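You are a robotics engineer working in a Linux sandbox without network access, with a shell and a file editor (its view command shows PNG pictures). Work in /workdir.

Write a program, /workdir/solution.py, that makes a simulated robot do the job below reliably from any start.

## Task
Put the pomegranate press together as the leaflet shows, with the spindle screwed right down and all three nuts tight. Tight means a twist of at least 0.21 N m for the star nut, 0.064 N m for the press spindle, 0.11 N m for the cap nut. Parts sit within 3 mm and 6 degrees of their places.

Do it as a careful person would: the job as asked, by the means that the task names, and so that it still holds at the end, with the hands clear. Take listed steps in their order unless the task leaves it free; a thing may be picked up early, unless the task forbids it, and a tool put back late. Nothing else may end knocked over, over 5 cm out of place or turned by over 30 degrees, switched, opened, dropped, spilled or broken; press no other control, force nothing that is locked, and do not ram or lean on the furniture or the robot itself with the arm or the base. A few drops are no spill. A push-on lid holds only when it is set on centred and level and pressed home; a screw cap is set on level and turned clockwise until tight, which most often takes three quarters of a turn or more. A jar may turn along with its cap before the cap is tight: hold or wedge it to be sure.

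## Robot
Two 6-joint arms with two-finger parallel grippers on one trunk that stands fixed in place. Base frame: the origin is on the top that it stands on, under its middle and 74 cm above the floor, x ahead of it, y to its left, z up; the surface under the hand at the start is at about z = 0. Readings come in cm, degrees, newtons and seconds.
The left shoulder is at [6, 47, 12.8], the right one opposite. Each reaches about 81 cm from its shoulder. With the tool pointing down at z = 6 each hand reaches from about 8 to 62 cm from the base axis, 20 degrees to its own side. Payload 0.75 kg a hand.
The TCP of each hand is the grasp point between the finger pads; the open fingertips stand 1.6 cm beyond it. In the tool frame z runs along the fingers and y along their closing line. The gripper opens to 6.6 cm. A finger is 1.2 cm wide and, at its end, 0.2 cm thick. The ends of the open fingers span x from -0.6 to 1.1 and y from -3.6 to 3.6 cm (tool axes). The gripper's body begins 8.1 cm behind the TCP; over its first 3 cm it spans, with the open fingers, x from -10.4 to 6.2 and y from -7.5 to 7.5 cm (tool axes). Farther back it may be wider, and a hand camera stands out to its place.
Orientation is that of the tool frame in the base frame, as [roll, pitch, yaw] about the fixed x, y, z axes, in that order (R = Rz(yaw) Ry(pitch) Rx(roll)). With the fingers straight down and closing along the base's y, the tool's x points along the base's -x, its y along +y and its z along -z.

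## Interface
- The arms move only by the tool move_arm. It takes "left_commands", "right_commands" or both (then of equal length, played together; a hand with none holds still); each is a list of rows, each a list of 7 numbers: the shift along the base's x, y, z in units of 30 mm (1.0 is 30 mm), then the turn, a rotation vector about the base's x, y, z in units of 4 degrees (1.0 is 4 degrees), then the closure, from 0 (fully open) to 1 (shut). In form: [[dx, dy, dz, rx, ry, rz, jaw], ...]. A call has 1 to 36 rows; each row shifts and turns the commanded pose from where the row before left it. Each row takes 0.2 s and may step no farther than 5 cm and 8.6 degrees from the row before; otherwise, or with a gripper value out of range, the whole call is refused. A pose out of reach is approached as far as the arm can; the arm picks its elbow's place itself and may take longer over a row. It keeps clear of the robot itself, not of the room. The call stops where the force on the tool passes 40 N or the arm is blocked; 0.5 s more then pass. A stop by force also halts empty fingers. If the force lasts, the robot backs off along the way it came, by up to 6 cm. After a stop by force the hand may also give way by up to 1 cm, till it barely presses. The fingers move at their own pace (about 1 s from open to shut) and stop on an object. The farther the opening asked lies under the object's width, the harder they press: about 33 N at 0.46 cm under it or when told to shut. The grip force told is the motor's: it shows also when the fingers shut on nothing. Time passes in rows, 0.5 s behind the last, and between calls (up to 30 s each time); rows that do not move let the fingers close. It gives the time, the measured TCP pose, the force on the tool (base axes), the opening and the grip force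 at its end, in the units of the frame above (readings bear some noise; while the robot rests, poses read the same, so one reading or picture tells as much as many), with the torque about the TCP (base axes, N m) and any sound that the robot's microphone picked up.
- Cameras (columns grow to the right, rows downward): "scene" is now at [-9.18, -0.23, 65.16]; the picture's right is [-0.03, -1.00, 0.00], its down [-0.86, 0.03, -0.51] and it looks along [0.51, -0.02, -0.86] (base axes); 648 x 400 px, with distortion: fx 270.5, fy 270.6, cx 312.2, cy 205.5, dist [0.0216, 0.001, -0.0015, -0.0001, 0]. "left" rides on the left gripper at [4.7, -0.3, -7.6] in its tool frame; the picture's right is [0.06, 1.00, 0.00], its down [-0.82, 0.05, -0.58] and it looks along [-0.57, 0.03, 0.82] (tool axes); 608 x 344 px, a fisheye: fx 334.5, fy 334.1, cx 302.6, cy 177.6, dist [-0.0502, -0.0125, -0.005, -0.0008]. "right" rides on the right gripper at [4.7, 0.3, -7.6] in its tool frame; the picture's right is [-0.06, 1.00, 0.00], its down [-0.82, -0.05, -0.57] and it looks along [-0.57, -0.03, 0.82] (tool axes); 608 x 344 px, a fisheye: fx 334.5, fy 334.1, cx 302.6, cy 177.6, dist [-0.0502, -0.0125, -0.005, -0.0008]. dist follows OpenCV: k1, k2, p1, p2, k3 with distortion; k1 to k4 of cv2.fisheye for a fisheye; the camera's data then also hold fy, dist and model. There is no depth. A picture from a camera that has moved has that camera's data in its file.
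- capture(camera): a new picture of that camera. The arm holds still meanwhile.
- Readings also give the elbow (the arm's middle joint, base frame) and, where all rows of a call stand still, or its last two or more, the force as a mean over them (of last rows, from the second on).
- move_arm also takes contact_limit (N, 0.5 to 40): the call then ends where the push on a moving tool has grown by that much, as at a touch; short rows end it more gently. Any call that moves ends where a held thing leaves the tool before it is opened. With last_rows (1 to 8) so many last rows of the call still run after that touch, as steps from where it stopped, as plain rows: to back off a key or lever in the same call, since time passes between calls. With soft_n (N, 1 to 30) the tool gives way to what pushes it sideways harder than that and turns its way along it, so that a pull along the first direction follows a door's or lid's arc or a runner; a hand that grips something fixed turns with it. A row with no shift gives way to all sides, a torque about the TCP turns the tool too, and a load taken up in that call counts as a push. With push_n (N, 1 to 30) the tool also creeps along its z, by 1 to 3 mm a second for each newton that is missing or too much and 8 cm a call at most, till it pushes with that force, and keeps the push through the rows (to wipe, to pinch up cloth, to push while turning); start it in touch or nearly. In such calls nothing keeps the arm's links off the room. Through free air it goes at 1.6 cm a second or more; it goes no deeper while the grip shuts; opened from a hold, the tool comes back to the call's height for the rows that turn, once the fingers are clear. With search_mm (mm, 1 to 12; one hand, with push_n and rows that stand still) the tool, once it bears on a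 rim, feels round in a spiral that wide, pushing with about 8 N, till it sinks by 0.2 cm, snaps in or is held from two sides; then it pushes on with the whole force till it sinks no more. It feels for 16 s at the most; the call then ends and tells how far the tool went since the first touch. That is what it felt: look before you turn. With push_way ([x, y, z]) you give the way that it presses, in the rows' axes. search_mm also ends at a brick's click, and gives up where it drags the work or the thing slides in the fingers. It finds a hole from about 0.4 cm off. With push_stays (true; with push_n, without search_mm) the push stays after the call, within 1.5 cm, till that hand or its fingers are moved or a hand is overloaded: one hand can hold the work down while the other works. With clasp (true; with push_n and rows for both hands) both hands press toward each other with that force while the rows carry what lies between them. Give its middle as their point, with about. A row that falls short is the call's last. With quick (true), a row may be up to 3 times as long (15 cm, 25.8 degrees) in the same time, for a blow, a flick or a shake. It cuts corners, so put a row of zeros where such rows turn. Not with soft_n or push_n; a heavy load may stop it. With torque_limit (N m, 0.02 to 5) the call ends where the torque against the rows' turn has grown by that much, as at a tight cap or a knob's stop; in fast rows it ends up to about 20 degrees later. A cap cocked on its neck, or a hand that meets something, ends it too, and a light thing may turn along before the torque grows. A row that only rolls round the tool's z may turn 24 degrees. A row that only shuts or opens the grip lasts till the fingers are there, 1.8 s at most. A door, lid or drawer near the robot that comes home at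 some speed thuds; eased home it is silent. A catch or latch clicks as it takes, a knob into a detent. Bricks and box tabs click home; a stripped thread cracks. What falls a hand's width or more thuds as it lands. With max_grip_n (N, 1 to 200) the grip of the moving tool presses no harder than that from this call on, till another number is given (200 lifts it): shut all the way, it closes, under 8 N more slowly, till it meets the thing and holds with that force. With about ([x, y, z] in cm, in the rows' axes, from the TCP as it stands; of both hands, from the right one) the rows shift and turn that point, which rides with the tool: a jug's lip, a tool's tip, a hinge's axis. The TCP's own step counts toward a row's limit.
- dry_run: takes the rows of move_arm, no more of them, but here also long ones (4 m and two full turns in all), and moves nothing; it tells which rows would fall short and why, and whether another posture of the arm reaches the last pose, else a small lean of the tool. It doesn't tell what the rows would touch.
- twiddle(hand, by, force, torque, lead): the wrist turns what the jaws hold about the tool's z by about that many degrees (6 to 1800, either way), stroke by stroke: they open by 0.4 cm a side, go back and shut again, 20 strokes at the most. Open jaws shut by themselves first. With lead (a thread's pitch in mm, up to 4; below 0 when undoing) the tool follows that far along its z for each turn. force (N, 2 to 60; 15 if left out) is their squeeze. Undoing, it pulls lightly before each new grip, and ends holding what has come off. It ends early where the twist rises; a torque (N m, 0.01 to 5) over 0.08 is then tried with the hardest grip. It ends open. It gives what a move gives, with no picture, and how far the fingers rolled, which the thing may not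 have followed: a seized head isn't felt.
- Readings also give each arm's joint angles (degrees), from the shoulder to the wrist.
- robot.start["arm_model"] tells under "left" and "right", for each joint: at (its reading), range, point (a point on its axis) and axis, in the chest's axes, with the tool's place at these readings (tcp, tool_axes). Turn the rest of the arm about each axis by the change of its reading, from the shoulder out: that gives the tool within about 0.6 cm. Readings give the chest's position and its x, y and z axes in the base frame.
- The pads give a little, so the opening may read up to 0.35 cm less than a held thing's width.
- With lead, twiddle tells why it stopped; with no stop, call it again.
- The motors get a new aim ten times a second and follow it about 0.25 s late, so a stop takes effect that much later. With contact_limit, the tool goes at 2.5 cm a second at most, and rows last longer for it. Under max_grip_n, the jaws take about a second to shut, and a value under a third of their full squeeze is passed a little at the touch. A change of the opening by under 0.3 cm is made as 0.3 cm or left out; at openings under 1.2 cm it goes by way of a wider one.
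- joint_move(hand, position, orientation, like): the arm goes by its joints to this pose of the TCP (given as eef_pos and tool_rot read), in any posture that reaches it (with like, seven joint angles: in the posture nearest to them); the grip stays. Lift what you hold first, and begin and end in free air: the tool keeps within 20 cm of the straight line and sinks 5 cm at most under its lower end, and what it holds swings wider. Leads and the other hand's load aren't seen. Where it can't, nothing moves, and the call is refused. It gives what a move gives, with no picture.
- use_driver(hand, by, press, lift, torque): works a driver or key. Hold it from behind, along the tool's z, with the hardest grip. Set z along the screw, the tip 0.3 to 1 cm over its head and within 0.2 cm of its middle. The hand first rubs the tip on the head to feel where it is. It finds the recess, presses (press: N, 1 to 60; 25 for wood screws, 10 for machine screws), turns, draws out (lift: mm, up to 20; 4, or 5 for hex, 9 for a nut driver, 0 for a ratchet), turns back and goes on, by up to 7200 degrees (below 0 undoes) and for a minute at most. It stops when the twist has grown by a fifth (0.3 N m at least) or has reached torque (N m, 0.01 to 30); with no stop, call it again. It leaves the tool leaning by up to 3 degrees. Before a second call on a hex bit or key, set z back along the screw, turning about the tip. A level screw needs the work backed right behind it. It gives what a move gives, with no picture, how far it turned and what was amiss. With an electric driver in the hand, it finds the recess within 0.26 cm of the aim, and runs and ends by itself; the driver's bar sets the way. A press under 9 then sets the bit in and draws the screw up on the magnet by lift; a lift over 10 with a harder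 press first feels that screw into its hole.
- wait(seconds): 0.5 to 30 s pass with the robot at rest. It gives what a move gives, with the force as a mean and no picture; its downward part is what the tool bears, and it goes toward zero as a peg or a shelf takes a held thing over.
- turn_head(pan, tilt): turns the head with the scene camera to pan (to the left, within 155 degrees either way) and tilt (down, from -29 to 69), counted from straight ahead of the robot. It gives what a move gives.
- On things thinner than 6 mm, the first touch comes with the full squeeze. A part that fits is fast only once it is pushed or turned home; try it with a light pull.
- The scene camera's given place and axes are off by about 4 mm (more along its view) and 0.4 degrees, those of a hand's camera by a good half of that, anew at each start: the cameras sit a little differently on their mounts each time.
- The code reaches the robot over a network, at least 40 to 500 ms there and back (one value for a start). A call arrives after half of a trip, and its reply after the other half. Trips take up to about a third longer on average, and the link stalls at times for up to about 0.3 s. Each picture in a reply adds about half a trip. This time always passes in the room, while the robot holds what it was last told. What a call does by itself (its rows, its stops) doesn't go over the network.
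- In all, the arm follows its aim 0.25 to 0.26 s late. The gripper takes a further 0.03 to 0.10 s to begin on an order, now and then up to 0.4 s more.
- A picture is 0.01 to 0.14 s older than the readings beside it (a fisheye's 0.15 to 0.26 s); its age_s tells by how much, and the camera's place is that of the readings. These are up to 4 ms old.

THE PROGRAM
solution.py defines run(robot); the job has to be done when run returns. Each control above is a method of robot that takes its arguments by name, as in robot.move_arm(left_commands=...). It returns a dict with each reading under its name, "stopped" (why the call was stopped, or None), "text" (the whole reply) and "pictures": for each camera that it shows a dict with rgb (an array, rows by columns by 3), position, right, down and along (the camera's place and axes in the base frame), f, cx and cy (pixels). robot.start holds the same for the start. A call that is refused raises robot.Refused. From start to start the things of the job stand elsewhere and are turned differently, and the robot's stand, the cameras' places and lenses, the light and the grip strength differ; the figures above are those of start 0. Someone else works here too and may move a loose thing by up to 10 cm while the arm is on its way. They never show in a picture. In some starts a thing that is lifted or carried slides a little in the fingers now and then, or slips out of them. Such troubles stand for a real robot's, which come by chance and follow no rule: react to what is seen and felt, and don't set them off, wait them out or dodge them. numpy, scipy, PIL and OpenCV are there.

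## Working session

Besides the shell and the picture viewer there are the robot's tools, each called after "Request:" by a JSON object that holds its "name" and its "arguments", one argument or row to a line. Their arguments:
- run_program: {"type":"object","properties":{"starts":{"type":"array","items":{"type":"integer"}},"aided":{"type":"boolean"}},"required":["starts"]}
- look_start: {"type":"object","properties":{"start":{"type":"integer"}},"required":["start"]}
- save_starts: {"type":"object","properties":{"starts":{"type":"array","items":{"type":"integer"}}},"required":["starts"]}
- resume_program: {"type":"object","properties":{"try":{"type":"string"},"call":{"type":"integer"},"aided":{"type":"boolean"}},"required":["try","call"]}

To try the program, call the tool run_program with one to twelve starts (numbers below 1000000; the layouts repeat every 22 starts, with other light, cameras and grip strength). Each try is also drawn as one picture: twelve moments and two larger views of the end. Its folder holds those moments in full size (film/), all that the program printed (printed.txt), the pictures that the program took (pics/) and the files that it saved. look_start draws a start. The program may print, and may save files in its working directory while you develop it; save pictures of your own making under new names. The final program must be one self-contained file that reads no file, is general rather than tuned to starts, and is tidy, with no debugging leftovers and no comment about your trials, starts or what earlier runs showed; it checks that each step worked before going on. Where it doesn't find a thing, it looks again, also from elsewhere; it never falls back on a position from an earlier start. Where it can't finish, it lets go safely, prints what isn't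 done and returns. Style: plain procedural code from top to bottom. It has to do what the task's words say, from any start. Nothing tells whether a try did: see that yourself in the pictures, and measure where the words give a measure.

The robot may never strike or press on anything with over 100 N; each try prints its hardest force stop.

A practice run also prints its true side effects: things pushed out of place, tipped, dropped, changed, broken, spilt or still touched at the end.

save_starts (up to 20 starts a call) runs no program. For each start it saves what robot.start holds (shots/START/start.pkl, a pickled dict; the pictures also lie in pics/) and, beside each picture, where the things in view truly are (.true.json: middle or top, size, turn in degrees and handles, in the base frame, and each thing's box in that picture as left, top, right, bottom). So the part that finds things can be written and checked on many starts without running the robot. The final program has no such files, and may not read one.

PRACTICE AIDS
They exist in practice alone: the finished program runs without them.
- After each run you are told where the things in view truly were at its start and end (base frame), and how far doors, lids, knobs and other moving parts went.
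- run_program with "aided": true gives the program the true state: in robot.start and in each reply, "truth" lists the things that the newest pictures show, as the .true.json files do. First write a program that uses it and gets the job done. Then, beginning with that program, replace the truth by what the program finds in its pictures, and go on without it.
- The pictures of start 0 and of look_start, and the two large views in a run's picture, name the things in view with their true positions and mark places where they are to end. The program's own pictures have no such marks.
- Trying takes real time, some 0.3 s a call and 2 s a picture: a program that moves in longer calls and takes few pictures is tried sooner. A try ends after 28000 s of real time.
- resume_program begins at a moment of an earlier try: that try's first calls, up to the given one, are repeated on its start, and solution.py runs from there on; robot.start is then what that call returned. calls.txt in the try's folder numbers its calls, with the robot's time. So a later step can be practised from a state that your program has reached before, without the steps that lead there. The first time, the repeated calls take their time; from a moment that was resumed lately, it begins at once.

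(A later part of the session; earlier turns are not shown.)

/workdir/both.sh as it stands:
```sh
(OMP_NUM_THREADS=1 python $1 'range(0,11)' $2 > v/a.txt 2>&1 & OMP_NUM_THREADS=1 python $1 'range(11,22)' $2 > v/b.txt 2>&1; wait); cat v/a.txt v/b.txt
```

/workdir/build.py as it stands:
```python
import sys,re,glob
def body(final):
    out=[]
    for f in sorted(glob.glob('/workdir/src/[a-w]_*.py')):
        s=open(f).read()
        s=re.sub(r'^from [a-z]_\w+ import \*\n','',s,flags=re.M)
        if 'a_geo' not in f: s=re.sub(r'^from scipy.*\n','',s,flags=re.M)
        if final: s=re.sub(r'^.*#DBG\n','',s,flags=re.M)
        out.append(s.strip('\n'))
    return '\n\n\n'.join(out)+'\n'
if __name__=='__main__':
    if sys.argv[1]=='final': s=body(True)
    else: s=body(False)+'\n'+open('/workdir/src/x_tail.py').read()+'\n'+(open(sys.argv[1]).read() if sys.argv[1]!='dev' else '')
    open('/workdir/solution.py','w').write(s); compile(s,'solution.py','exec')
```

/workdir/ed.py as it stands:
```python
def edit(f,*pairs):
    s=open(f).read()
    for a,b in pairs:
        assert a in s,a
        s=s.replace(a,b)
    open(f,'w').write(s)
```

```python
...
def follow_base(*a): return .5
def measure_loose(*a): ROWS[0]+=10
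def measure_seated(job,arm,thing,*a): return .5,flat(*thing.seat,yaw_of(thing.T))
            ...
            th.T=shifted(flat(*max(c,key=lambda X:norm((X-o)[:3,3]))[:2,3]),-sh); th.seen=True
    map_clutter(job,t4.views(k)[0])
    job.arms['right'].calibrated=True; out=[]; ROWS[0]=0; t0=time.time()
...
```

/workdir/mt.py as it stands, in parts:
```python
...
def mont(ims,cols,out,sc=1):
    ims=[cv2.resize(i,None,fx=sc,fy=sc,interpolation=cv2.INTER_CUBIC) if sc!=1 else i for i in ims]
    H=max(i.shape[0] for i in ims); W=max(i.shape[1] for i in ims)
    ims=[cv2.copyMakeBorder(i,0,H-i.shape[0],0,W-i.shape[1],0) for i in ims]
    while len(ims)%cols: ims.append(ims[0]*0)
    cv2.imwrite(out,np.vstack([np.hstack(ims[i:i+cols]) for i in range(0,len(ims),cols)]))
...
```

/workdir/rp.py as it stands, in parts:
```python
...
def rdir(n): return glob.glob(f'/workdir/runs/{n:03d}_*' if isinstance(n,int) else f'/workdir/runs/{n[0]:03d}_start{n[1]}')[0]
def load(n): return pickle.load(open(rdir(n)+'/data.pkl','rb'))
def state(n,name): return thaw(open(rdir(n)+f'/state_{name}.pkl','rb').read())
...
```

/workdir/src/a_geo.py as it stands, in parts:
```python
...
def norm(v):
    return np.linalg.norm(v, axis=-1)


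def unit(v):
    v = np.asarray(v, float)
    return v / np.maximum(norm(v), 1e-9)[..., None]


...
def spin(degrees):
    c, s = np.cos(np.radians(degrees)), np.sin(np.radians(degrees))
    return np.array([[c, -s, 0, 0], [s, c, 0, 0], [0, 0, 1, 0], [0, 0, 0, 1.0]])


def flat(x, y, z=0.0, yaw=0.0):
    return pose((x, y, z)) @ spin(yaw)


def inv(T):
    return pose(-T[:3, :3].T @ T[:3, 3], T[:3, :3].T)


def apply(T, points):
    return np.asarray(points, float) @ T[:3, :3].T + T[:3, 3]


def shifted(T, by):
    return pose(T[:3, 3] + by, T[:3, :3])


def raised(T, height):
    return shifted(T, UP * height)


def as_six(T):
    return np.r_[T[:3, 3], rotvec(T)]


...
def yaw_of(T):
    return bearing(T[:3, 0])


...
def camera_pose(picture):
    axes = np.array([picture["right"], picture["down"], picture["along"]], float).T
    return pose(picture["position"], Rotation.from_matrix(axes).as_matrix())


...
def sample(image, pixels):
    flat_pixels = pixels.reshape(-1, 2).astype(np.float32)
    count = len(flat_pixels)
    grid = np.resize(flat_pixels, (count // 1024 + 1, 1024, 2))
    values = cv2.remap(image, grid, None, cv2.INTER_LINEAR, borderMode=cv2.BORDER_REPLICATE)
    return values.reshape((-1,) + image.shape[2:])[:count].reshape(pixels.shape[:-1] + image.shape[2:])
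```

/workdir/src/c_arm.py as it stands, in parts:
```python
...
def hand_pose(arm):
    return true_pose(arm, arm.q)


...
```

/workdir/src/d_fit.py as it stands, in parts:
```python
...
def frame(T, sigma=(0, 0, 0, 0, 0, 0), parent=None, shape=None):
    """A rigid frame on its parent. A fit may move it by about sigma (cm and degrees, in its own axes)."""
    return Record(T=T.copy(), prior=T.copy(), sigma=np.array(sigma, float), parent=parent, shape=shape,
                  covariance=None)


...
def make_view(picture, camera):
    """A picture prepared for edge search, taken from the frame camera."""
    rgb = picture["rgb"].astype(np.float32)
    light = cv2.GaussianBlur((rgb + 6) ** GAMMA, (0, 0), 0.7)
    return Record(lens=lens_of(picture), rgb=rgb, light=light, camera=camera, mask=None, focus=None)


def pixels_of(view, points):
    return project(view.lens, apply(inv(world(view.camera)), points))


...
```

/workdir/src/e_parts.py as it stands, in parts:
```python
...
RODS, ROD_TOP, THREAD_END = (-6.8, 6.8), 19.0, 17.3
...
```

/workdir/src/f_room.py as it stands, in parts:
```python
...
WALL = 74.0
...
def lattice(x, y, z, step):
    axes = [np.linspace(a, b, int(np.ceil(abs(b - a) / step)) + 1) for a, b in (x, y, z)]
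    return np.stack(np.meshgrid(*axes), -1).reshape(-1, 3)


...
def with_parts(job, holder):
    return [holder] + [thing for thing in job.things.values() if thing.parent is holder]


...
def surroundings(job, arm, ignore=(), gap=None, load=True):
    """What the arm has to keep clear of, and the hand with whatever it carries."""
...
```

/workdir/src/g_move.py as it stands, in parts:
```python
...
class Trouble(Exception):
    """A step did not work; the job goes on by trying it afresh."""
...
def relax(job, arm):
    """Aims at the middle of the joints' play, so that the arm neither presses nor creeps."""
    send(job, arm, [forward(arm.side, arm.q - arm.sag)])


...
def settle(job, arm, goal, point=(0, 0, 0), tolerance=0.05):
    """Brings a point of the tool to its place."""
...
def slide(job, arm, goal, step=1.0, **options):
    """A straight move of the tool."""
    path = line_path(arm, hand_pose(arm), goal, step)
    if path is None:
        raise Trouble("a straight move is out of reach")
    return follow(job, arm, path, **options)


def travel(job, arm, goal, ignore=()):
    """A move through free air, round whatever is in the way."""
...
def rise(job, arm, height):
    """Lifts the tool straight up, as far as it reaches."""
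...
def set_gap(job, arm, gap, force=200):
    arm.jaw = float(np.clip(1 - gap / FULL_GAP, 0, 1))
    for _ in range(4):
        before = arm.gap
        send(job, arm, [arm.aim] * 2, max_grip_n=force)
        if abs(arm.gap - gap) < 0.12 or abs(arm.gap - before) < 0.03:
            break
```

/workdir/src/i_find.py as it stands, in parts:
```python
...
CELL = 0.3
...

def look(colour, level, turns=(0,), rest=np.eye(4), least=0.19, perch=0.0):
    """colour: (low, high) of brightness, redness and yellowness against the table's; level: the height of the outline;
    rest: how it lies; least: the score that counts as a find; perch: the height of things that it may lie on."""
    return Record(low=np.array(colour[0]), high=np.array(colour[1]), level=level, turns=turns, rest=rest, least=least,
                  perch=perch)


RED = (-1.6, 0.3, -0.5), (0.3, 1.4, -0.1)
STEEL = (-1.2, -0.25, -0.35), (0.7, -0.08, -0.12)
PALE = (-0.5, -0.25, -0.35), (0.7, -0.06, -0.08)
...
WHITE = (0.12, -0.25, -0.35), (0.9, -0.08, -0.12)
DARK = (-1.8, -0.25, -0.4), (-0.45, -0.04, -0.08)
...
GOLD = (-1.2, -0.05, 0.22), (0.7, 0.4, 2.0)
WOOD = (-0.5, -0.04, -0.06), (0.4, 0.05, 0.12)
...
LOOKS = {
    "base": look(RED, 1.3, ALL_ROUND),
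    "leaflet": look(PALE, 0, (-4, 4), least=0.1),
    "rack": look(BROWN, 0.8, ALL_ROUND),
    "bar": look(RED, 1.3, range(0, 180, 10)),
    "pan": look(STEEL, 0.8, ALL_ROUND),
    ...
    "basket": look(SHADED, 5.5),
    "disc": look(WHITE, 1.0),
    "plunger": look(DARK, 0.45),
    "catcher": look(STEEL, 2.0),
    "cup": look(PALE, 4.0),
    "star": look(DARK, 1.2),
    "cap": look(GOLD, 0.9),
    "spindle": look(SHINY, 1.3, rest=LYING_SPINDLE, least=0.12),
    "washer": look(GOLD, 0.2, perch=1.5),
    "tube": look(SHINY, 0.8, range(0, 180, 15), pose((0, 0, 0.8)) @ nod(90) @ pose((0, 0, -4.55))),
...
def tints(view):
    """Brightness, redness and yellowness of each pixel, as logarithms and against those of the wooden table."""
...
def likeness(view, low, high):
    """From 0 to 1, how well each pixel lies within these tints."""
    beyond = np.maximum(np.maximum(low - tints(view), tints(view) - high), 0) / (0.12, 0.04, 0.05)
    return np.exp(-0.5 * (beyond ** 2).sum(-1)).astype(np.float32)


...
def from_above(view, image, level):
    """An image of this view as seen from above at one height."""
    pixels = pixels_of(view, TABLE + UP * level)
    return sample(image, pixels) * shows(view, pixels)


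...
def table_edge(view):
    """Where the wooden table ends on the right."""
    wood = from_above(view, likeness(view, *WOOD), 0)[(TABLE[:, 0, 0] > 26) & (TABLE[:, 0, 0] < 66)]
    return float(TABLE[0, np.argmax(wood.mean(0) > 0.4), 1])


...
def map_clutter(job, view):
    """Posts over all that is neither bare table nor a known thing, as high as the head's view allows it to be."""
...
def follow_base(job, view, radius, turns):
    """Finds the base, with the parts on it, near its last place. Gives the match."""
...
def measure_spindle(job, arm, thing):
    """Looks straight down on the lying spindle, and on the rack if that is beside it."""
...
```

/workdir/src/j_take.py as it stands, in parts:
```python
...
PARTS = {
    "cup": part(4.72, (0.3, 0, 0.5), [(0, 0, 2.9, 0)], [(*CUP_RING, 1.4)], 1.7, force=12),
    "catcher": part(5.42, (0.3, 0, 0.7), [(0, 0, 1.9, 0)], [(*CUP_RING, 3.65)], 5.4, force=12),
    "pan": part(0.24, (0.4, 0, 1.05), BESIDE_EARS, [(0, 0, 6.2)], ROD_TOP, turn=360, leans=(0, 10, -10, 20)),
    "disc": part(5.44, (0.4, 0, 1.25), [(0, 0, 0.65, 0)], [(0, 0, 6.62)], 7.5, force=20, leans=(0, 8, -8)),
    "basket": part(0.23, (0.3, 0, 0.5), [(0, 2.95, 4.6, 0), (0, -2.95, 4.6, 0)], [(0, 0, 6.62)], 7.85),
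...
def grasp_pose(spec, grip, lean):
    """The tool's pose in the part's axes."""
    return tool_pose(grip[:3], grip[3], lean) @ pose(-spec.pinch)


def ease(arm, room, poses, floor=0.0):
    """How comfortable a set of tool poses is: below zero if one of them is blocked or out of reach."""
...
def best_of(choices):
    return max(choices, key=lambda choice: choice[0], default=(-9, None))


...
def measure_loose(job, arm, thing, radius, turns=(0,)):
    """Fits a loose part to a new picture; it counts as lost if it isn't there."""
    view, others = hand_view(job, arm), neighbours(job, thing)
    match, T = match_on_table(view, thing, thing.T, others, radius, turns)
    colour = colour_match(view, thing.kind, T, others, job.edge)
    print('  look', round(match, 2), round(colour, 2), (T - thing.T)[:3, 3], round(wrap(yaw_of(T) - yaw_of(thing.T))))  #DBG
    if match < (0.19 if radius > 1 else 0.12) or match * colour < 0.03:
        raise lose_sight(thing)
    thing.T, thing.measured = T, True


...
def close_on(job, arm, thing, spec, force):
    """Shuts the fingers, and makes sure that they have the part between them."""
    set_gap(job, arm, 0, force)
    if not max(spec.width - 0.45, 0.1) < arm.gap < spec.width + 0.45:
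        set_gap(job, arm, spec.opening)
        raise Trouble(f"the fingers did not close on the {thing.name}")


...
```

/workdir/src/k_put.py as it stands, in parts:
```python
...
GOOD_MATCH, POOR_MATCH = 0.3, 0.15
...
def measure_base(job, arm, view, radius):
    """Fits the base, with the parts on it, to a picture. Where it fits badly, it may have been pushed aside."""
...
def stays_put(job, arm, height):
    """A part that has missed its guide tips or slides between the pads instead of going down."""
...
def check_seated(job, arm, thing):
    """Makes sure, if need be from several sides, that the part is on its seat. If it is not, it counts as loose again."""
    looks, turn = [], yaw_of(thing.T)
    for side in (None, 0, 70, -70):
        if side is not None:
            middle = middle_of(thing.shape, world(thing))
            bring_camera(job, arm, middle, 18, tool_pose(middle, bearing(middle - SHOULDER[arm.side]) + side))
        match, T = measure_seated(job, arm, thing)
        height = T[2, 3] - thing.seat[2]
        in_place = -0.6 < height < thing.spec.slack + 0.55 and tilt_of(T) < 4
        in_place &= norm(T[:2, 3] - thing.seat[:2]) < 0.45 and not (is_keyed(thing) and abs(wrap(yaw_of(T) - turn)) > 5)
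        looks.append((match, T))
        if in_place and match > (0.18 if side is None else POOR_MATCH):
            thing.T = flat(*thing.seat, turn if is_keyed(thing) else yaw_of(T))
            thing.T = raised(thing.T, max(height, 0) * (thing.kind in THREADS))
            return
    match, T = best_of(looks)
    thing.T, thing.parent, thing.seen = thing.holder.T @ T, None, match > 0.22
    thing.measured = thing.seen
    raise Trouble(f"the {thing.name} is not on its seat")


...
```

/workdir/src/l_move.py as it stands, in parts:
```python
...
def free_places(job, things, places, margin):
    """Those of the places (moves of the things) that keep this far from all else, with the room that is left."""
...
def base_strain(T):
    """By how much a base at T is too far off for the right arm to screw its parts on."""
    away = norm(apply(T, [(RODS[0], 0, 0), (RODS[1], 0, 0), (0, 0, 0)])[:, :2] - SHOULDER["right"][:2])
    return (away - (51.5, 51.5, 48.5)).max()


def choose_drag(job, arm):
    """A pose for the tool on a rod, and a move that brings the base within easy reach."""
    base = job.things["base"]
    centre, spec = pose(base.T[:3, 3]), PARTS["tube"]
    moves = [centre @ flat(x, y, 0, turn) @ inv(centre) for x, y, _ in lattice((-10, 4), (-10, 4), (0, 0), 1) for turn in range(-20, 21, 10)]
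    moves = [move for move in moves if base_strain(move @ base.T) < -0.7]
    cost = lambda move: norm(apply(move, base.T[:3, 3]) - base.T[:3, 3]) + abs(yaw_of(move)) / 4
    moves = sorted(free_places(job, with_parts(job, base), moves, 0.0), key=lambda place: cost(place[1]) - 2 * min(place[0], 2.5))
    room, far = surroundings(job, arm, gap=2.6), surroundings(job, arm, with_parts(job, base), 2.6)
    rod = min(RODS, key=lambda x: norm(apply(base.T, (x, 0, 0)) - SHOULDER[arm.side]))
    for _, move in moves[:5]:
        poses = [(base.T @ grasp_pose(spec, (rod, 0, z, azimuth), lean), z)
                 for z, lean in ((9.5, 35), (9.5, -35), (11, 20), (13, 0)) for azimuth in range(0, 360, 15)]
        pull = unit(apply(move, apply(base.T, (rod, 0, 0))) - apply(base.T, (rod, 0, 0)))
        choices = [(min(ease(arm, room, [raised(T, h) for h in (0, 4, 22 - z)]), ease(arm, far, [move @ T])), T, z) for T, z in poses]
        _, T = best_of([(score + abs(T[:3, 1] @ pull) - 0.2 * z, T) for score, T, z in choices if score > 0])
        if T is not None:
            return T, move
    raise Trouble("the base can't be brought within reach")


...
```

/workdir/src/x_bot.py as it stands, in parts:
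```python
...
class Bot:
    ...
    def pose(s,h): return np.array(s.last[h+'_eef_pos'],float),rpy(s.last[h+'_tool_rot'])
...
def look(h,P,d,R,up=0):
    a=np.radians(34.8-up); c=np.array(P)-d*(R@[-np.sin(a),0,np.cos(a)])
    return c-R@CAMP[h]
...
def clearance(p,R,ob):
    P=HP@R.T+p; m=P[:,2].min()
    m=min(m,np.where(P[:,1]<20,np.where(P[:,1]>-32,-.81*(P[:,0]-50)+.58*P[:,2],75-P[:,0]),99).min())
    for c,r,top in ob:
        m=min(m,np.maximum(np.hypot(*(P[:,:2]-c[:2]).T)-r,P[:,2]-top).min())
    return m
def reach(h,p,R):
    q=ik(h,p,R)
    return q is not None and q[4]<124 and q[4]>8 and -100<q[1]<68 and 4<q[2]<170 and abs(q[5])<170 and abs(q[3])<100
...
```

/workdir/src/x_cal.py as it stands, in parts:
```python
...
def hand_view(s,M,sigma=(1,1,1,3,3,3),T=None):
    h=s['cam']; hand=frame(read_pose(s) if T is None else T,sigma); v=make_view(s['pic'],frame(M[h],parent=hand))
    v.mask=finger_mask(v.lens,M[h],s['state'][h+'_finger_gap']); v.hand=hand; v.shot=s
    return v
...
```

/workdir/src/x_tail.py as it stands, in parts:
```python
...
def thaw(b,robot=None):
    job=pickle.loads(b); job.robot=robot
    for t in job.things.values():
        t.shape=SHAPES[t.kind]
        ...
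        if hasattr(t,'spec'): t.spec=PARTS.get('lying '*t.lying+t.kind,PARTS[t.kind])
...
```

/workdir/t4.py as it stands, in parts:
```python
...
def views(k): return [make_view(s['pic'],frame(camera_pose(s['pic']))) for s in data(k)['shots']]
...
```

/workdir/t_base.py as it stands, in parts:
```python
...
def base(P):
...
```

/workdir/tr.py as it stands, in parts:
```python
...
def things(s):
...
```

```bash
cd /workdir; cat t4.py | head -30; ls shots | head -80 | tr '\n' ' '; cat > z11.py <<'E'
exec(open('rp.py').read())
import t4
for k in range(22):
    v=t4.views(k)[0]; e=table_edge(v)
    X,Y=np.meshgrid(np.arange(50,90,.3),np.arange(e+3,-22,.5),indexing='ij')
    px=pixels_of(v,np.stack([X,Y,0*X],-1)); w=sample(likeness(v,*WOOD),px).mean(1); t=sample(tints(v),px).mean(1)
    job=thaw(open(f'v/job{k}.pkl','rb').read())
    print(k,round(e,1),round(X[np.argmax(w<.3),0],1),round(X[np.argmax(t[:,1]<-.07),0],1),'leaflet',as_six(job.things['leaflet'].T)[[0,1,5]],'maxx',max(round(th.T[0,3]) for th in job.things.values() if th.seen and th.kind!='leaflet'))
E
python z11.py
```

```text
from rp import *
import rp,tr,time,sys

def data(k): return load((18 if k<11 else 19,44+k))
def truth_all(k):
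    d=data(k); objs={}
    for o in tr.things(k)+[o for s in d['shots'] for o in s['truth']]: objs[(o['name'],tuple(np.round(np.array(o['centre'])/1.5)))]=o
    L=[]
    for o in objs.values():
        if not any(o['name']==p['name'] and norm(np.array(o['centre'])-p['centre'])<1 for p in L): L.append(o)
    T=truth_things(L)
    a,b=T['tube 1'],T['tube 2']
    if (b-a)[:3,3]@a[:3,0]<0: a=b
    T['rack']=flat(*a[:2,3],0,yaw_of(a))@pose((10.5,0,0))
    for o in L:
        if o['name']=='press spindle': T['spindle']=pose(o['centre'])
    return T
def views(k): return [make_view(s['pic'],frame(camera_pose(s['pic']))) for s in data(k)['shots']]
def offline(k,i=0):
    d=pickle.load(open(f'shots/{k}/start.pkl','rb')); v=views(k)[i]
    job=new_job(Record(start=d)); last=data(k)['log'][-2][2]
    for h,a in job.arms.items(): a.q=inverse(h,read_pose(last,h)); a.hand.T=hand_pose(a)
    survey(job,v); return job,v
if __name__=='__main__':
  t0=time.time(); ims=[]
  for k in eval(sys.argv[1]):
    job,v=offline(k,int(sys.argv[2]) if len(sys.argv)>2 else 0); T=truth_all(k); sh=(T['base']-job.things['base'].T)[:2,3]; E=[]; bad=[]
    for n,th in job.things.items():
        tru=[X for m,X in T.items() if m.split()[0]==th.kind]
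        if not th.seen: bad.append(n+' unseen'); continue
0 1 10 11 12 13 14 15 16 17 18 19 2 20 21 22 23 24 25 26 27 28 29 3 30 31 32 33 34 35 36 37 38 39 4 5 6 7 8 9 0 -51.0 50.0 50.0 leaflet [48.92  9.59 -0.87] maxx 43
1 -52.5 50.0 50.0 leaflet [47.95  5.63  2.78] maxx 46
2 -72.3 50.0 50.0 leaflet [48.37 -7.09  4.02] maxx 41
3 -56.4 50.0 50.0 leaflet [54.26  5.85  1.96] maxx 46
4 -56.4 50.0 50.0 leaflet [54.31 -1.16 -3.27] maxx 47
5 -57.6 50.0 50.0 leaflet [53.69  3.5  -1.43] maxx 62
6 -61.8 50.0 50.0 leaflet [50.22 -4.86 -0.12] maxx 65
7 -56.7 50.0 50.0 leaflet [53.62  4.8  -2.59] maxx 56
8 -51.6 50.0 50.0 leaflet [48.02 12.71 -0.55] maxx 55
9 -56.7 50.0 50.0 leaflet [50.17  9.04  0.63] maxx 52
10 -57.3 50.0 50.0 leaflet [54.72  4.73 -2.02] maxx 59
11 -57.6 50.0 50.0 leaflet [53.57  3.76 -0.07] maxx 47
12 -51.9 50.0 50.0 leaflet [48.77  9.98 -1.51] maxx 58
13 -51.6 50.0 50.0 leaflet [53.44 15.89 -4.81] maxx 47
14 -56.7 50.0 50.0 leaflet [54.48  9.07 -2.64] maxx 61
15 -51.6 50.0 50.0 leaflet [50.82  9.34  1.88] maxx 53
16 -51.3 50.0 50.0 leaflet [49.03 12.42 -1.6 ] maxx 51
17 -57.0 50.0 50.0 leaflet [54.24  5.2  -0.03] maxx 56
18 -51.9 50.0 50.0 leaflet [54.53  9.01 -0.83] maxx 47
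19 -51.9 50.0 50.0 leaflet [49.03  8.76 -1.  ] maxx 43
20 -51.9 50.0 50.0 leaflet [56.05 11.04  0.12] maxx 48
21 -56.1 50.0 50.0 leaflet [48.88  4.43 -4.98] maxx 49
```

```bash
cd /workdir; cat > z11.py <<'E'
exec(open('rp.py').read())
import t4
TABLE = np.stack(np.meshgrid(np.arange(-4, 90, CELL), np.arange(-75, 52, CELL), [0.0], indexing="ij"), -1)[:, :, 0]
ims=[]
for k in range(22):
    v=t4.views(k)[0]; e=table_edge(v); job=thaw(open(f'v/job{k}.pkl','rb').read())
    im=from_above(v,likeness(v,*WOOD),0); y=TABLE[0,:,1]; x=TABLE[:,0,0]
    w=im[:,(y>e+2)&(y<e+20)].mean(1)
    print(k,round(e,1),round(x[w>.4].max(),1),'leaflet',as_six(job.things['leaflet'].T)[[0,1,5]],'maxx',max(round(th.T[0,3]) for th in job.things.values() if th.seen and th.kind!='leaflet'))
    px=pixels_of(v,TABLE); I=sample(v.rgb.astype(np.float32),px)[::-1,::-1,::-1].astype(np.uint8)[:170,190:].copy()
    r=int((89.9-x[w>.4].max())/CELL); I[r,::4]=(0,0,255); I[int((89.9-74)/CELL),::4]=(255,0,0); cv2.putText(I,str(k),(4,16),0,.6,(0,255,255),1); ims.append(I)
mont(ims,6,'v/o.png')
E
python z11.py
```

```text
0 -51.0 89.9 leaflet [48.92  9.59 -0.87] maxx 43
1 -52.5 89.9 leaflet [47.95  5.63  2.78] maxx 46
2 -72.3 89.9 leaflet [48.37 -7.09  4.02] maxx 41
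3 -56.4 89.9 leaflet [54.26  5.85  1.96] maxx 46
4 -56.4 89.9 leaflet [54.31 -1.16 -3.27] maxx 47
5 -57.6 89.9 leaflet [53.69  3.5  -1.43] maxx 62
6 -61.8 89.9 leaflet [50.22 -4.86 -0.12] maxx 65
7 -56.7 89.9 leaflet [53.62  4.8  -2.59] maxx 56
8 -51.6 89.9 leaflet [48.02 12.71 -0.55] maxx 55
9 -56.7 89.9 leaflet [50.17  9.04  0.63] maxx 52
10 -57.3 89.9 leaflet [54.72  4.73 -2.02] maxx 59
11 -57.6 89.9 leaflet [53.57  3.76 -0.07] maxx 47
12 -51.9 89.9 leaflet [48.77  9.98 -1.51] maxx 58
13 -51.6 89.9 leaflet [53.44 15.89 -4.81] maxx 47
14 -56.7 89.9 leaflet [54.48  9.07 -2.64] maxx 61
15 -51.6 89.9 leaflet [50.82  9.34  1.88] maxx 53
16 -51.3 89.9 leaflet [49.03 12.42 -1.6 ] maxx 51
17 -57.0 89.9 leaflet [54.24  5.2  -0.03] maxx 56
18 -51.9 89.9 leaflet [54.53  9.01 -0.83] maxx 47
19 -51.9 89.9 leaflet [49.03  8.76 -1.  ] maxx 43
20 -51.9 89.9 leaflet [56.05 11.04  0.12] maxx 48
21 -56.1 89.9 leaflet [48.88  4.43 -4.98] maxx 49
```

View /workdir/v/o.png

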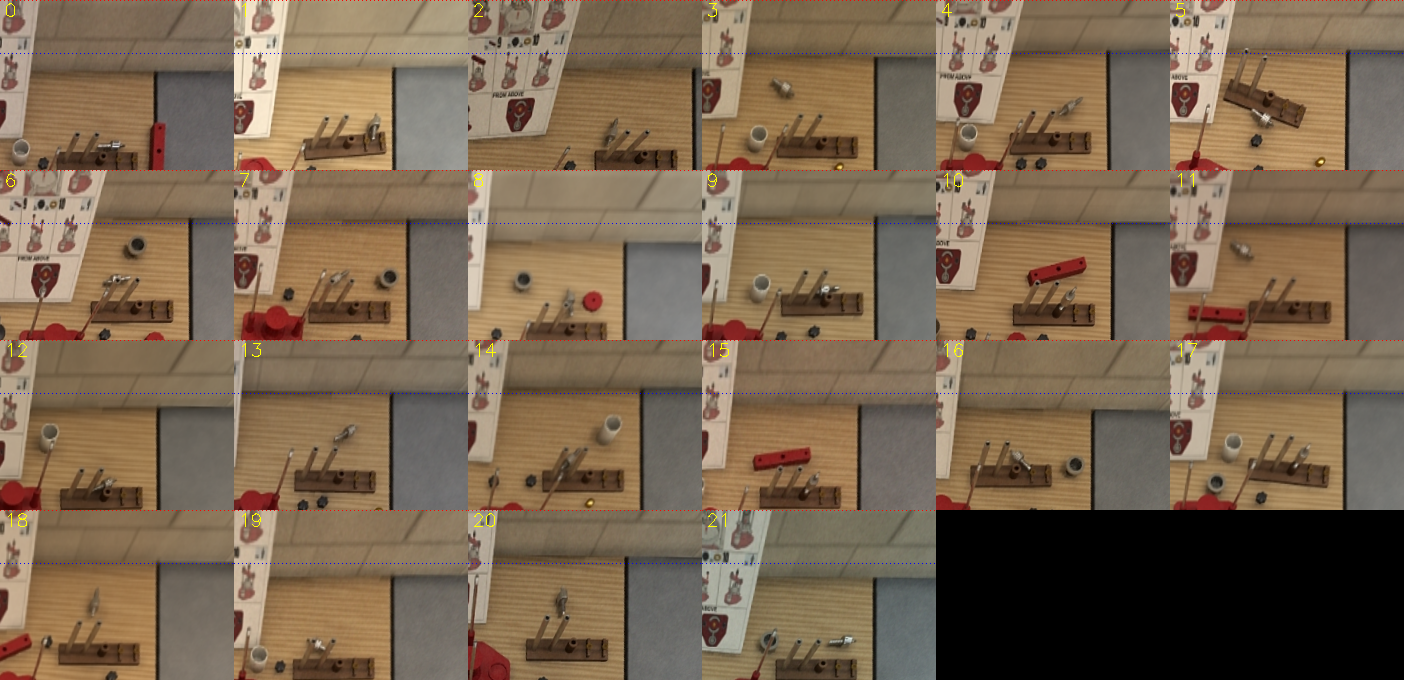

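```bash
cd /workdir; grep -n WALL src/*.py | cut -c1-170; cat > z11.py <<'E'
exec(open('rp.py').read())
import t4
def wall_foot(view, edge):
    ground = lattice((62, 82), (edge - 14, edge + 20), (0, 0), 0.25).reshape(137, -1, 3)
    strip = cv2.GaussianBlur(sample(tints(view), pixels_of(view, ground)), (0, 0), 2)
    change = np.abs(np.gradient(strip, axis=1)[...,1:]).sum(-1).mean(0)
    return float(ground[0, np.argmax(change), 0]), np.sort(change)[[-1,-15]]*100
for k in range(22):
    out=[]
    for v in t4.views(k)[:3]:
        if not v.lens.fisheye: e=table_edge(v); out.append(wall_foot(v,e))
    s=pickle.load(open(f'shots/{k}/start.pkl','rb')); p=s['pictures']['scene']; v=make_view(p,frame(camera_pose(p))); out.append(wall_foot(v,table_edge(v)))
    print(k,out)
E
python z11.py
```

```text
src/f_room.py:8:WALL = 74.0
src/f_room.py:94:    return float(min(gaps.min(initial=10.0), leaflet.min(), (WALL - x - radius).min(), low.min() - floor,
src/i_find.py:121:    on_table = (TABLE[..., 1] > edge - 1) & (TABLE[..., 0] < WALL - 4)
src/i_find.py:397:    spots += [thing.T[:3, 3] * (1, 1, 0) for thing in things if not thing.seen and thing.T[0, 3] < WALL]
src/i_find.py:402:        likeliest = lost[0].T[:3, 3] if lost[0].T[0, 3] < WALL else job.things["rack"].T[:3, 3] + (3, 8, 0)
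src/m_run.py:10:    thing = frame(flat(WALL, 0), shape=SHAPES[kind])
0 [(68.75, array([2.63, 0.51], dtype=float32)), (69.0, array([2.29, 0.48], dtype=float32)), (68.5, array([2.67, 0.46], dtype=float32)), (71.5, array([2.4, 0.6], dtype=float32))]
1 [(69.75, array([2.34, 0.47], dtype=float32)), (69.5, array([2.24, 0.49], dtype=float32)), (70.25, array([2.55, 0.5 ], dtype=float32)), (68.25, array([2.79, 0.51], dtype=float32))]
2 [(69.5, array([2.55, 0.53], dtype=float32)), (69.25, array([2.53, 0.61], dtype=float32)), (69.75, array([2.3 , 0.66], dtype=float32)), (70.0, array([1.75, 1.27], dtype=float32))]
3 [(73.0, array([2.29, 0.49], dtype=float32)), (73.75, array([2.36, 0.45], dtype=float32)), (73.0, array([2.65, 1.19], dtype=float32)), (74.5, array([2.07, 1.29], dtype=float32))]
4 [(74.75, array([2.46, 0.39], dtype=float32)), (74.5, array([2.32, 0.44], dtype=float32)), (74.75, array([2.66, 0.41], dtype=float32)), (75.5, array([2.46, 0.66], dtype=float32))]
5 [(75.0, array([2.59, 0.48], dtype=float32)), (75.0, array([2.52, 0.45], dtype=float32)), (75.0, array([2.43, 0.99], dtype=float32)), (76.25, array([2.41, 0.39], dtype=float32))]
6 [(75.75, array([2.69, 0.73], dtype=float32)), (76.0, array([2.43, 0.67], dtype=float32)), (75.5, array([2.37, 0.82], dtype=float32)), (75.5, array([2.48, 0.73], dtype=float32))]
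7 [(75.25, array([2.47, 0.49], dtype=float32)), (75.0, array([2.24, 0.51], dtype=float32)), (75.25, array([2.6 , 0.49], dtype=float32)), (75.25, array([2.09, 0.65], dtype=float32))]
8 [(68.5, array([2.02, 0.45], dtype=float32)), (68.75, array([2.03, 0.44], dtype=float32)), (68.25, array([2.3 , 0.47], dtype=float32)), (68.75, array([2.13, 0.95], dtype=float32))]
9 [(76.25, array([2.17, 0.4 ], dtype=float32)), (76.25, array([2.1 , 0.52], dtype=float32)), (76.0, array([2.39, 0.38], dtype=float32)), (75.0, array([1.68, 0.95], dtype=float32))]
10 [(63.0, array([3.47, 1.43], dtype=float32)), (63.0, array([3.56, 1.54], dtype=float32)), (63.0, array([3.57, 1.26], dtype=float32)), (63.0, array([3.26, 1.48], dtype=float32))]
11 [(73.75, array([2.31, 0.46], dtype=float32)), (73.75, array([2.06, 0.55], dtype=float32)), (74.0, array([2.36, 0.38], dtype=float32)), (80.75, array([1.81, 1.2 ], dtype=float32))]
12 [(69.75, array([2.56, 0.49], dtype=float32)), (69.75, array([2.3 , 0.52], dtype=float32)), (70.0, array([2.62, 0.46], dtype=float32)), (69.5, array([2.41, 0.67], dtype=float32))]
13 [(74.5, array([2.31, 0.52], dtype=float32)), (74.5, array([2.17, 0.52], dtype=float32)), (74.5, array([2.44, 0.53], dtype=float32)), (73.75, array([1.73, 1.08], dtype=float32))]
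14 [(75.5, array([2.41, 0.79], dtype=float32)), (75.75, array([2.29, 0.81], dtype=float32)), (75.25, array([2.51, 0.89], dtype=float32)), (76.0, array([2.47, 0.97], dtype=float32))]
15 [(70.75, array([2.2 , 0.51], dtype=float32)), (70.75, array([2.19, 0.54], dtype=float32)), (70.25, array([2.45, 0.52], dtype=float32)), (70.25, array([2.64, 1.38], dtype=float32))]
16 [(69.25, array([2.38, 0.52], dtype=float32)), (70.0, array([2.49, 0.51], dtype=float32)), (69.0, array([2.78, 0.53], dtype=float32)), (69.0, array([2.34, 1.1 ], dtype=float32))]
17 [(74.75, array([2.21, 0.4 ], dtype=float32)), (74.5, array([2.26, 0.44], dtype=float32)), (74.75, array([2.59, 0.4 ], dtype=float32)), (74.5, array([2.18, 0.76], dtype=float32))]
18 [(74.25, array([2.07, 0.49], dtype=float32)), (74.5, array([2.06, 0.48], dtype=float32)), (74.25, array([2.37, 0.4 ], dtype=float32)), (74.75, array([2.32, 1.05], dtype=float32))]
19 [(70.25, array([2.31, 0.49], dtype=float32)), (69.75, array([2.4 , 0.47], dtype=float32)), (70.5, array([2.59, 0.45], dtype=float32)), (69.5, array([2.25, 1.43], dtype=float32))]
20 [(76.25, array([2.47, 0.5 ], dtype=float32)), (76.75, array([2.6 , 0.53], dtype=float32)), (75.75, array([2.51, 0.7 ], dtype=float32)), (74.0, array([2.21, 0.89], dtype=float32))]
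21 [(69.75, array([2.63, 0.45], dtype=float32)), (70.0, array([2.66, 0.43], dtype=float32)), (69.5, array([2.35, 0.9 ], dtype=float32)), (68.75, array([2.41, 0.73], dtype=float32))]
```

```bash
cd /workdir; cat ed.py; cat > z12.py <<'E'
from ed import edit
edit('f_room',('WALL = 74.0\n',''),('(WALL - x - radius).min()','(room.wall - x - radius).min()'),
 ('''leaflet=job.things["leaflet"], hand=hand, side=arm.side,
''','''leaflet=job.things["leaflet"], wall=job.wall, hand=hand, side=arm.side,
'''))
edit('i_find',('''def middle_of(''','''def wall_foot(view, edge):
    """How far ahead the table and the counter beside it meet the wall."""
    ground = lattice((65, 80), (edge - 14, edge + 20), (0, 0), 0.25).reshape(-1, 61, 3)
    strip = cv2.GaussianBlur(sample(tints(view), pixels_of(view, ground)), (0, 0), 2)
    change = np.abs(np.gradient(strip[..., 1:], axis=1)).sum(-1)
    return float(ground[0, np.argmax(np.minimum(change, 0.025).mean(0)), 0])


def middle_of('''),
('def coloured_places(view, kind, spec, hidden, edge):','def coloured_places(job, view, kind, hidden):'),
('''    like, open_ = likeness(view, spec.low, spec.high), 1 - hidden.astype(np.float32)
''','''    spec = LOOKS[kind]
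    like, open_ = likeness(view, spec.low, spec.high), 1 - hidden.astype(np.float32)
'''),
('(TABLE[..., 1] > edge - 1) & (TABLE[..., 0] < WALL - 4)','(TABLE[..., 1] > job.edge - 1) & (TABLE[..., 0] < job.wall - 3)'),
('coloured_places(view, thing.kind, spec, hidden, job.edge)','coloured_places(job, view, thing.kind, hidden)'),
('if not thing.seen and thing.T[0, 3] < WALL]','if not thing.seen and thing.T[0, 3] < job.wall]'),
('if lost[0].T[0, 3] < WALL else','if lost[0].T[0, 3] < job.wall else'),
('''    solids, job.edge = [], table_edge(view)
''','''    solids, job.edge = [], table_edge(view)
    job.wall = wall_foot(view, job.edge) - 1
'''))
edit('m_run',('thing = frame(flat(WALL, 0), shape','thing = frame(flat(100, 0), shape'),('edge=0.0)','edge=0.0, wall=66.0)'))
edit('x_tail',("job=pickle.loads(b); job.robot=robot","job=pickle.loads(b); job.robot=robot; vars(job).setdefault('wall',68.)"))
E
python z12.py; cat > z11.py <<'E'
exec(open('rp.py').read())
import t4
print([[wall_foot(v,table_edge(v)) for v in t4.views(k)[:3] if not v.lens.fisheye] for k in range(22)])
import re
for run in [(21,73),(21,81),(23,100),(23,101),(23,103),(23,106),(23,95)]:
    job=state(run,'plunger'); base=job.things['base']; T,move=choose_drag(job,job.arms['right'])
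    p=apply(inv(base.T),T[:3,3]); rod=(np.sign(p[0])*6.8,0,0); P=apply(base.T,rod); Q=apply(move,P)
    l=[x for x in open(rdir(run)+'/log.txt') if 'dragged' in x][0]
    print(run,as_six(base.T)[[0,1,5]],'rod',rod[0],'pull(base axes)',(inv(base.T)[:3,:3]@(Q-P))[:2],'turn',round(yaw_of(move)),l.strip()[:75])
E
python z11.py
```

```text
def edit(f,*pairs):
    s=open(f).read()
    for a,b in pairs:
        assert a in s,a
        s=s.replace(a,b)
    open(f,'w').write(s)Traceback (most recent call last):
  File "/workdir/z12.py", line 2, in <module>
    edit('f_room',('WALL = 74.0\n',''),('(WALL - x - radius).min()','(room.wall - x - radius).min()'),
    ~~~~^^^^^^^^^^^^^^^^^^^^^^^^^^^^^^^^^^^^^^^^^^^^^^^^^^^^^^^^^^^^^^^^^^^^^^^^^^^^^^^^^^^^^^^^^^^^^^
     ('''leaflet=job.things["leaflet"], hand=hand, side=arm.side,
     ^^^^^^^^^^^^^^^^^^^^^^^^^^^^^^^^^^^^^^^^^^^^^^^^^^^^^^^^^^^^
    ''','''leaflet=job.things["leaflet"], wall=job.wall, hand=hand, side=arm.side,
    ^^^^^^^^^^^^^^^^^^^^^^^^^^^^^^^^^^^^^^^^^^^^^^^^^^^^^^^^^^^^^^^^^^^^^^^^^^^^^^
    '''))
    ^^^^^
  File "/workdir/ed.py", line 2, in edit
    s=open(f).read()
      ~~~~^^^
FileNotFoundError: [Errno 2] No such file or directory: 'f_room'
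Traceback (most recent call last):
  File "/workdir/z11.py", line 3, in <module>
    print([[wall_foot(v,table_edge(v)) for v in t4.views(k)[:3] if not v.lens.fisheye] for k in range(22)])
            ^^^^^^^^^
NameError: name 'wall_foot' is not defined
```

```bash
cd /workdir; cat > ed.py <<'E'
def edit(f,*pairs):
    if '.' not in f: f=f'/workdir/src/{f}.py'
    s=open(f).read()
    for a,b in pairs:
        assert a in s,a
        s=s.replace(a,b)
    open(f,'w').write(s)
E
python z12.py; python z11.py
```

```text
[[68.5, 69.0, 68.5], [69.75, 69.5, 70.25], [69.75, 69.25, 70.0], [73.0, 73.75, 73.0], [74.75, 74.5, 74.75], [75.25, 75.0, 75.25], [75.75, 76.0, 75.75], [75.0, 75.0, 75.25], [68.5, 68.75, 68.5], [76.25, 76.25, 76.0], [74.25, 74.5, 74.75], [73.5, 73.75, 74.0], [69.5, 69.75, 70.0], [74.5, 74.5, 74.5], [75.5, 75.75, 75.5], [70.75, 70.75, 70.25], [69.25, 70.0, 69.0], [74.75, 74.5, 74.75], [74.25, 74.5, 74.25], [70.25, 69.75, 70.5], [76.25, 76.75, 75.75], [69.75, 70.0, 69.75]]
(21, 73) [ 41.36 -16.39 -92.11] rod 6.8 pull(base axes) [ 0.07 -2.  ] turn 0 dragged [ 39.29 -16.18 -91.89] 0.36 [ 40.85 -16.52 -95.92] -0.0127407939102
(21, 81) [  32.36   -7.29 -103.27] rod 6.8 pull(base axes) [ 3.38 -1.26] turn 0 dragged [  30.28  -10.31 -103.83] 0.27 [  31.53   -9.73 -110.59] 0.30587698
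(23, 100) [ 38.92  -8.59 -85.43] rod 6.8 pull(base axes) [ 1.52 -6.14] turn 0 dragged [ 32.95 -10.69 -85.66] 0.13 [  35.93  -10.97 -103.45] 1.52932321796
(23, 101) [ 35.72  -9.67 -79.07] rod 6.8 pull(base axes) [ 0.6  -2.15] turn 0 dragged [ 33.56 -10.87 -79.17] 0.44 [ 34.87 -10.88 -86.97] 0.01627694942342
(23, 103) [  32.56   -7.78 -104.71] rod 6.8 pull(base axes) [ 3.16 -0.21] turn 0 dragged [  31.48  -10.6  -104.33] 0.33 [  32.36   -9.68 -110.02] 0.78295377
(23, 106) [ 34.    -6.95 -83.15] rod 6.8 pull(base axes) [ 2.74 -2.34] turn 0 dragged [ 32.05  -9.85 -83.74] 0.31 [ 33.67  -8.67 -92.51] 1.58544735170343
(23, 95) [ 40.72 -16.23 -95.83] rod 6.8 pull(base axes) [ 0.2  -1.99] turn 0 dragged [ 38.9  -15.95 -95.5 ] 0.43 [  40.49  -16.37 -100.12] 0.13625085840
```

```bash
cd /workdir; cat > z12.py <<'E'
s=open('src/l_move.py').read()
s=s[:s.index('def choose_drag')]+'''def towed(T, rod, pull):
    """The pose of a base at T once it is drawn by a rod. It swings round behind that rod like a trailer."""
    for step in [pull / 6] * 6:
        hitch = apply(T, (rod, 0, 0))
        lever = hitch - apply(T, (0, -2.5, 0))
        turn = np.degrees(np.cross(lever, step)[2] / (lever @ lever + 56))
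        T = pose(hitch + step) @ spin(turn) @ pose(-hitch) @ T
    return T


def choose_drag(job, arm):
    """A rod, a pose for the tool on it, and a pull that brings the base within easy reach."""
    base, drags = job.things["base"], []
    for rod, pull in itertools.product(RODS, lattice((-10, 4), (-10, 4), (0, 0), 1)):
        goal = towed(base.T, rod, pull)
        if base_strain(goal) < -0.7:
            for gap, move in free_places(job, with_parts(job, base), [goal @ inv(base.T)], 0.3):
                drags.append((norm((goal - base.T)[:3, 3]) + abs(yaw_of(move)) / 6 - min(gap, 2.5), rod, pull, move))
    room, far = surroundings(job, arm, gap=2.6), surroundings(job, arm, with_parts(job, base), 2.6)
    for _, rod, pull, move in sorted(drags, key=lambda drag: drag[0])[:25]:
        choices = []
        for (z, lean), azimuth in itertools.product(((9.5, 35), (9.5, -35), (11, 20), (13, 0)), range(0, 360, 15)):
            T = base.T @ grasp_pose(PARTS["tube"], (rod, 0, z, azimuth), lean)
            score = ease(arm, room, [raised(T, h) for h in (0, 4, 22 - z)])
            if score > 0 and ease(arm, far, [shifted(T, pull)]) > 0 and clearance(room, inv(move) @ shifted(T, pull)) > 0.3:
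                choices.append((score + abs(T[:3, 1] @ unit(pull)) - 0.2 * z, T))
        if choices:
            return rod, best_of(choices)[1], pull
    raise Trouble("the base can't be brought within reach")


def draw_base_near(job, arm):
    """Slides the base by one of its rods where it stands too far off."""
    base = job.things["base"]
    for _ in range(3):
        if base_strain(base.T) < 0:
            return
        rod, T, pull = choose_drag(job, arm)
        grasp = inv(base.T) @ T
        set_gap(job, arm, 2.6)
        travel(job, arm, raised(T, 22 - T[2, 3]))
        measure_base(job, arm, hand_view(job, arm), 0.7)
        T = base.T @ grasp
        slide(job, arm, T, 0.6)
        settle(job, arm, T, tolerance=0.15)
        set_gap(job, arm, 0)
        slide(job, arm, shifted(T, pull + 0.5 * unit(pull)), 0.2)
        relax(job, arm)
        print('  dragged', rod, pull, as_six(base.T)[[0, 1, 5]], end=' ')  #DBG
        base.T = towed(base.T, rod, (hand_pose(arm) - T)[:3, 3] * (1, 1, 0))
        set_gap(job, arm, 2.6)
        rise(job, arm, 22 - T[2, 3])
        print(as_six(base.T)[[0, 1, 5]], end=' ')  #DBG
        match = follow_base(job, hand_view(job, arm), 2.5, range(-20, 21, 4))
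        print(round(match, 2), as_six(base.T)[[0, 1, 5]], base_strain(base.T))  #DBG
        if match < 0.25:
            raise Trouble("the base is not where it was drawn")
'''
open('src/l_move.py','w').write(s)
E
python z12.py; cat > z11.py <<'E'
exec(open('rp.py').read())
import time
for run in [(21,73),(21,81),(23,100),(23,101),(23,103),(23,106),(23,95)]:
    job=state(run,'plunger'); base=job.things['base']; t=time.time(); rod,T,pull=choose_drag(job,job.arms['right']); G=towed(base.T,rod,pull)
    print(run,as_six(base.T)[[0,1,5]],round(base_strain(base.T),1),rod,pull,'->',(G-base.T)[:2,3],round(yaw_of(G@inv(base.T))),round(T[2,3],1),round(time.time()-t,1))
E
python z11.py
```

```text
(21, 73) [ 41.36 -16.39 -92.11] 0.1 -6.8 [-2.  0.  0.] -> [-1.14  0.02] 7 11.6 0.5
(21, 81) [  32.36   -7.29 -103.27] 2.6 -6.8 [-2. -3.  0.] -> [-1.99 -3.  ] 0 10.2 0.4
(23, 100) [ 38.92  -8.59 -85.43] 4.1 -6.8 [-6. -2.  0.] -> [-3.53 -1.32] 22 11.5 0.3
(23, 101) [ 35.72  -9.67 -79.07] 0.9 -6.8 [-2. -1.  0.] -> [-1.18 -0.79] 7 11.8 0.5
(23, 103) [  32.56   -7.78 -104.71] 2.3 -6.8 [-2. -3.  0.] -> [-2.04 -2.99] 0 10.1 0.4
(23, 106) [ 34.    -6.95 -83.15] 2.6 -6.8 [-2. -3.  0.] -> [-1.38 -2.9 ] 5 10.1 0.4
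(23, 95) [ 40.72 -16.23 -95.83] 0.1 -6.8 [-1. -1.  0.] -> [-0.78 -1.02] 2 10.1 0.5
```

```bash
cd /workdir; grep -h 'stroke' runs/02[13]*/log.txt | awk '{print $3}' | sort -n | awk '{b=int($1*10)/10; c[b]++} END{for(k in c) print k,c[k]}' | sort -n | tr '\n' ';'; cat > z12.py <<'E'
from ed import edit
edit('i_find',('''def look(colour, level, turns=(0,), rest=np.eye(4), least=0.19, perch=0.0):
    """colour: (low, high) of brightness, redness and yellowness against the table's; level: the height of the outline;
    rest: how it lies; least: the score that counts as a find; perch: the height of things that it may lie on."""
    return Record(low=np.array(colour[0]), high=np.array(colour[1]), level=level, turns=turns, rest=rest, least=least,
                  perch=perch)
''','''def look(colour, level, turns=(0,), rest=np.eye(4), least=0.19, sure=0.19, perch=0.0):
    """colour: (low, high) of brightness, redness and yellowness against the table's; level: the height of the outline;
    rest: how it lies; least: the score that counts as a find; sure: the match that bears it out from close by;
    perch: the height of things that it may lie on."""
    return Record(low=np.array(colour[0]), high=np.array(colour[1]), level=level, turns=turns, rest=rest, least=least,
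                  sure=sure, perch=perch)
'''),
('look(RED, 1.3, range(0, 180, 10))','look(RED, 1.3, range(0, 180, 10), sure=0.28)'),
('look(WHITE, 1.0)','look(WHITE, 1.0, sure=0.28)'),
('look(STEEL, 2.0)','look(STEEL, 2.0, sure=0.23)'),
('look(PALE, 4.0)','look(PALE, 4.0, sure=0.23)'),
('look(DARK, 1.2)','look(DARK, 1.2, sure=0.23)'),
('look(GOLD, 0.9)','look(GOLD, 0.9, sure=0.23)'),
('look(GOLD, 0.2, perch=1.5)','look(GOLD, 0.2, sure=0.23, perch=1.5)'))
edit('j_take',('match < (0.19 if radius > 1 else 0.12)','match < (LOOKS[thing.kind].sure if radius > 1 else 0.12)'),
('max(spec.width - 0.45, 0.1) < arm.gap < spec.width + 0.45','max(spec.width - 0.37, 0.1) < arm.gap < spec.width + 0.35'))
edit('k_put',('if in_place and match > (0.18 if side is None else POOR_MATCH):','if in_place and match > (POOR_MATCH if thing.kind == "plunger" else 0.23):'))
edit('ghost.py',("def measure_loose(*a)","def measure_spindle(job,arm,thing): thing.measured=True\ndef stays_put(*a): return True\ndef measure_loose(*a)"),
("    map_clutter(job,t4.views(k)[0])","    map_clutter(job,t4.views(k)[0]); job.wall=wall_foot(t4.views(k)[0],job.edge)-1"))
E
python z12.py; sh both.sh ghost.py
```

```text
-1.5 1;-1.3 1;-1.2 3;-1.1 2;-1 1;-0.9 1;-0.8 2;-0.7 4;-0.6 3;-0.5 1;-0.4 1;-0.1 1;0 45;0.1 1;1.1 1;1.4 1;1.9 1;2 21;2.1 18;2.4 15;2.5 41;2.6 1;2.7 20;2.8 32;2.9 132;3 25;0 20 1405 ['pan -9 l1.58(0.2 ', 'plunger -9 l2.0(1.6 ', 'spindle -9 r2.09(1.1 ', 'grip -9 r1.52(5.6 ']
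1 15 1350 ['pan -0.58 l1.74(0.2 ', 'disc -9 l2.41(5.4 ', 'washer 1 0.27 r-9None ']
2 13 1264 ['grip -9 r1.43(5.6 ']
3 13 1245 ['plunger -9 l2.0(1.6 ']
4 13 1244 ['pan -9 l1.68(0.2 ']
5 26 1321 ['pan -0.6 l1.73(0.2 ', 'spindle 0.09 r2.04(1.1 ', 'grip -9 r1.74(5.6 ']
6 13 1284 ['pan -9 l1.68(0.2 ']
7 13 1316 ['disc -9 l2.41(5.4 ', 'DRAG', 'grip -9 r1.4(5.6 ']
8 15 1369 ['disc -9 l2.41(5.4 ', 'basket -9 l3.0(0.2 ', 'plunger -9 l2.0(1.6 ']
9 13 1228 ['spindle -9 r2.23(1.1 ']
10 15 1322 ['pan -9 l1.69(0.2 ', 'disc -9 l2.41(5.4 ']
11 15 1291 ['pan -9 l1.69(0.2 ', 'grip -9 r1.43(5.6 ']
12 18 1375 ['pan -9 l1.7(0.2 ', 'DRAG', 'spindle -9 r2.1(1.1 ', 'grip -9 r1.43(5.6 ']
13 22 1481 ['pan -9 l1.72(0.2 ', 'disc -9 l2.41(5.4 ', 'plunger -9 l2.0(1.6 ', 'DRAG', 'spindle -9 r2.15(2.6 ']
14 24 1348 ['pan -0.79 l1.69(0.2 ', 'spindle 0.14 r2.29(1.1 ', 'grip -9 r1.63(5.6 ']
15 19 1450 ['pan -9 l1.66(0.2 ', 'disc -9 l2.41(5.4 ', 'plunger -9 l2.0(1.6 ', 'DRAG', 'cap -9 r1.43(2.2 ']
16 28 1449 ['pan -9 l1.7(0.2 ', 'disc -9 l2.41(5.4 ', 'plunger -9 l2.0(1.6 ', 'DRAG', 'spindle -9 r0.36(1.1 ']
17 15 1325 ['pan -0.58 l1.69(0.2 ', 'disc -9 l2.41(5.4 ']
18 16 1384 ['pan -9 l1.69(0.2 ', 'disc -9 l2.41(5.4 ', 'DRAG', 'grip -9 r1.42(5.6 ']
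19 13 1331 ['pan -9 l1.68(0.2 ', 'disc -9 l2.41(5.4 ']
20 18 1426 ['pan -9 l1.67(0.2 ', 'disc -9 l2.41(5.4 ', 'DRAG', 'spindle -9 r2.17(2.6 ']
21 13 1295 ['disc -9 l2.41(5.4 ', 'cap -9 r1.12(2.2 ']
```

```bash
cd /workdir; python build.py dev; df -h /workdir | tail -1; du -sh runs
```

```text
/dev/vda        252G  2.8G   79G   4% /
1.1G	runs
```

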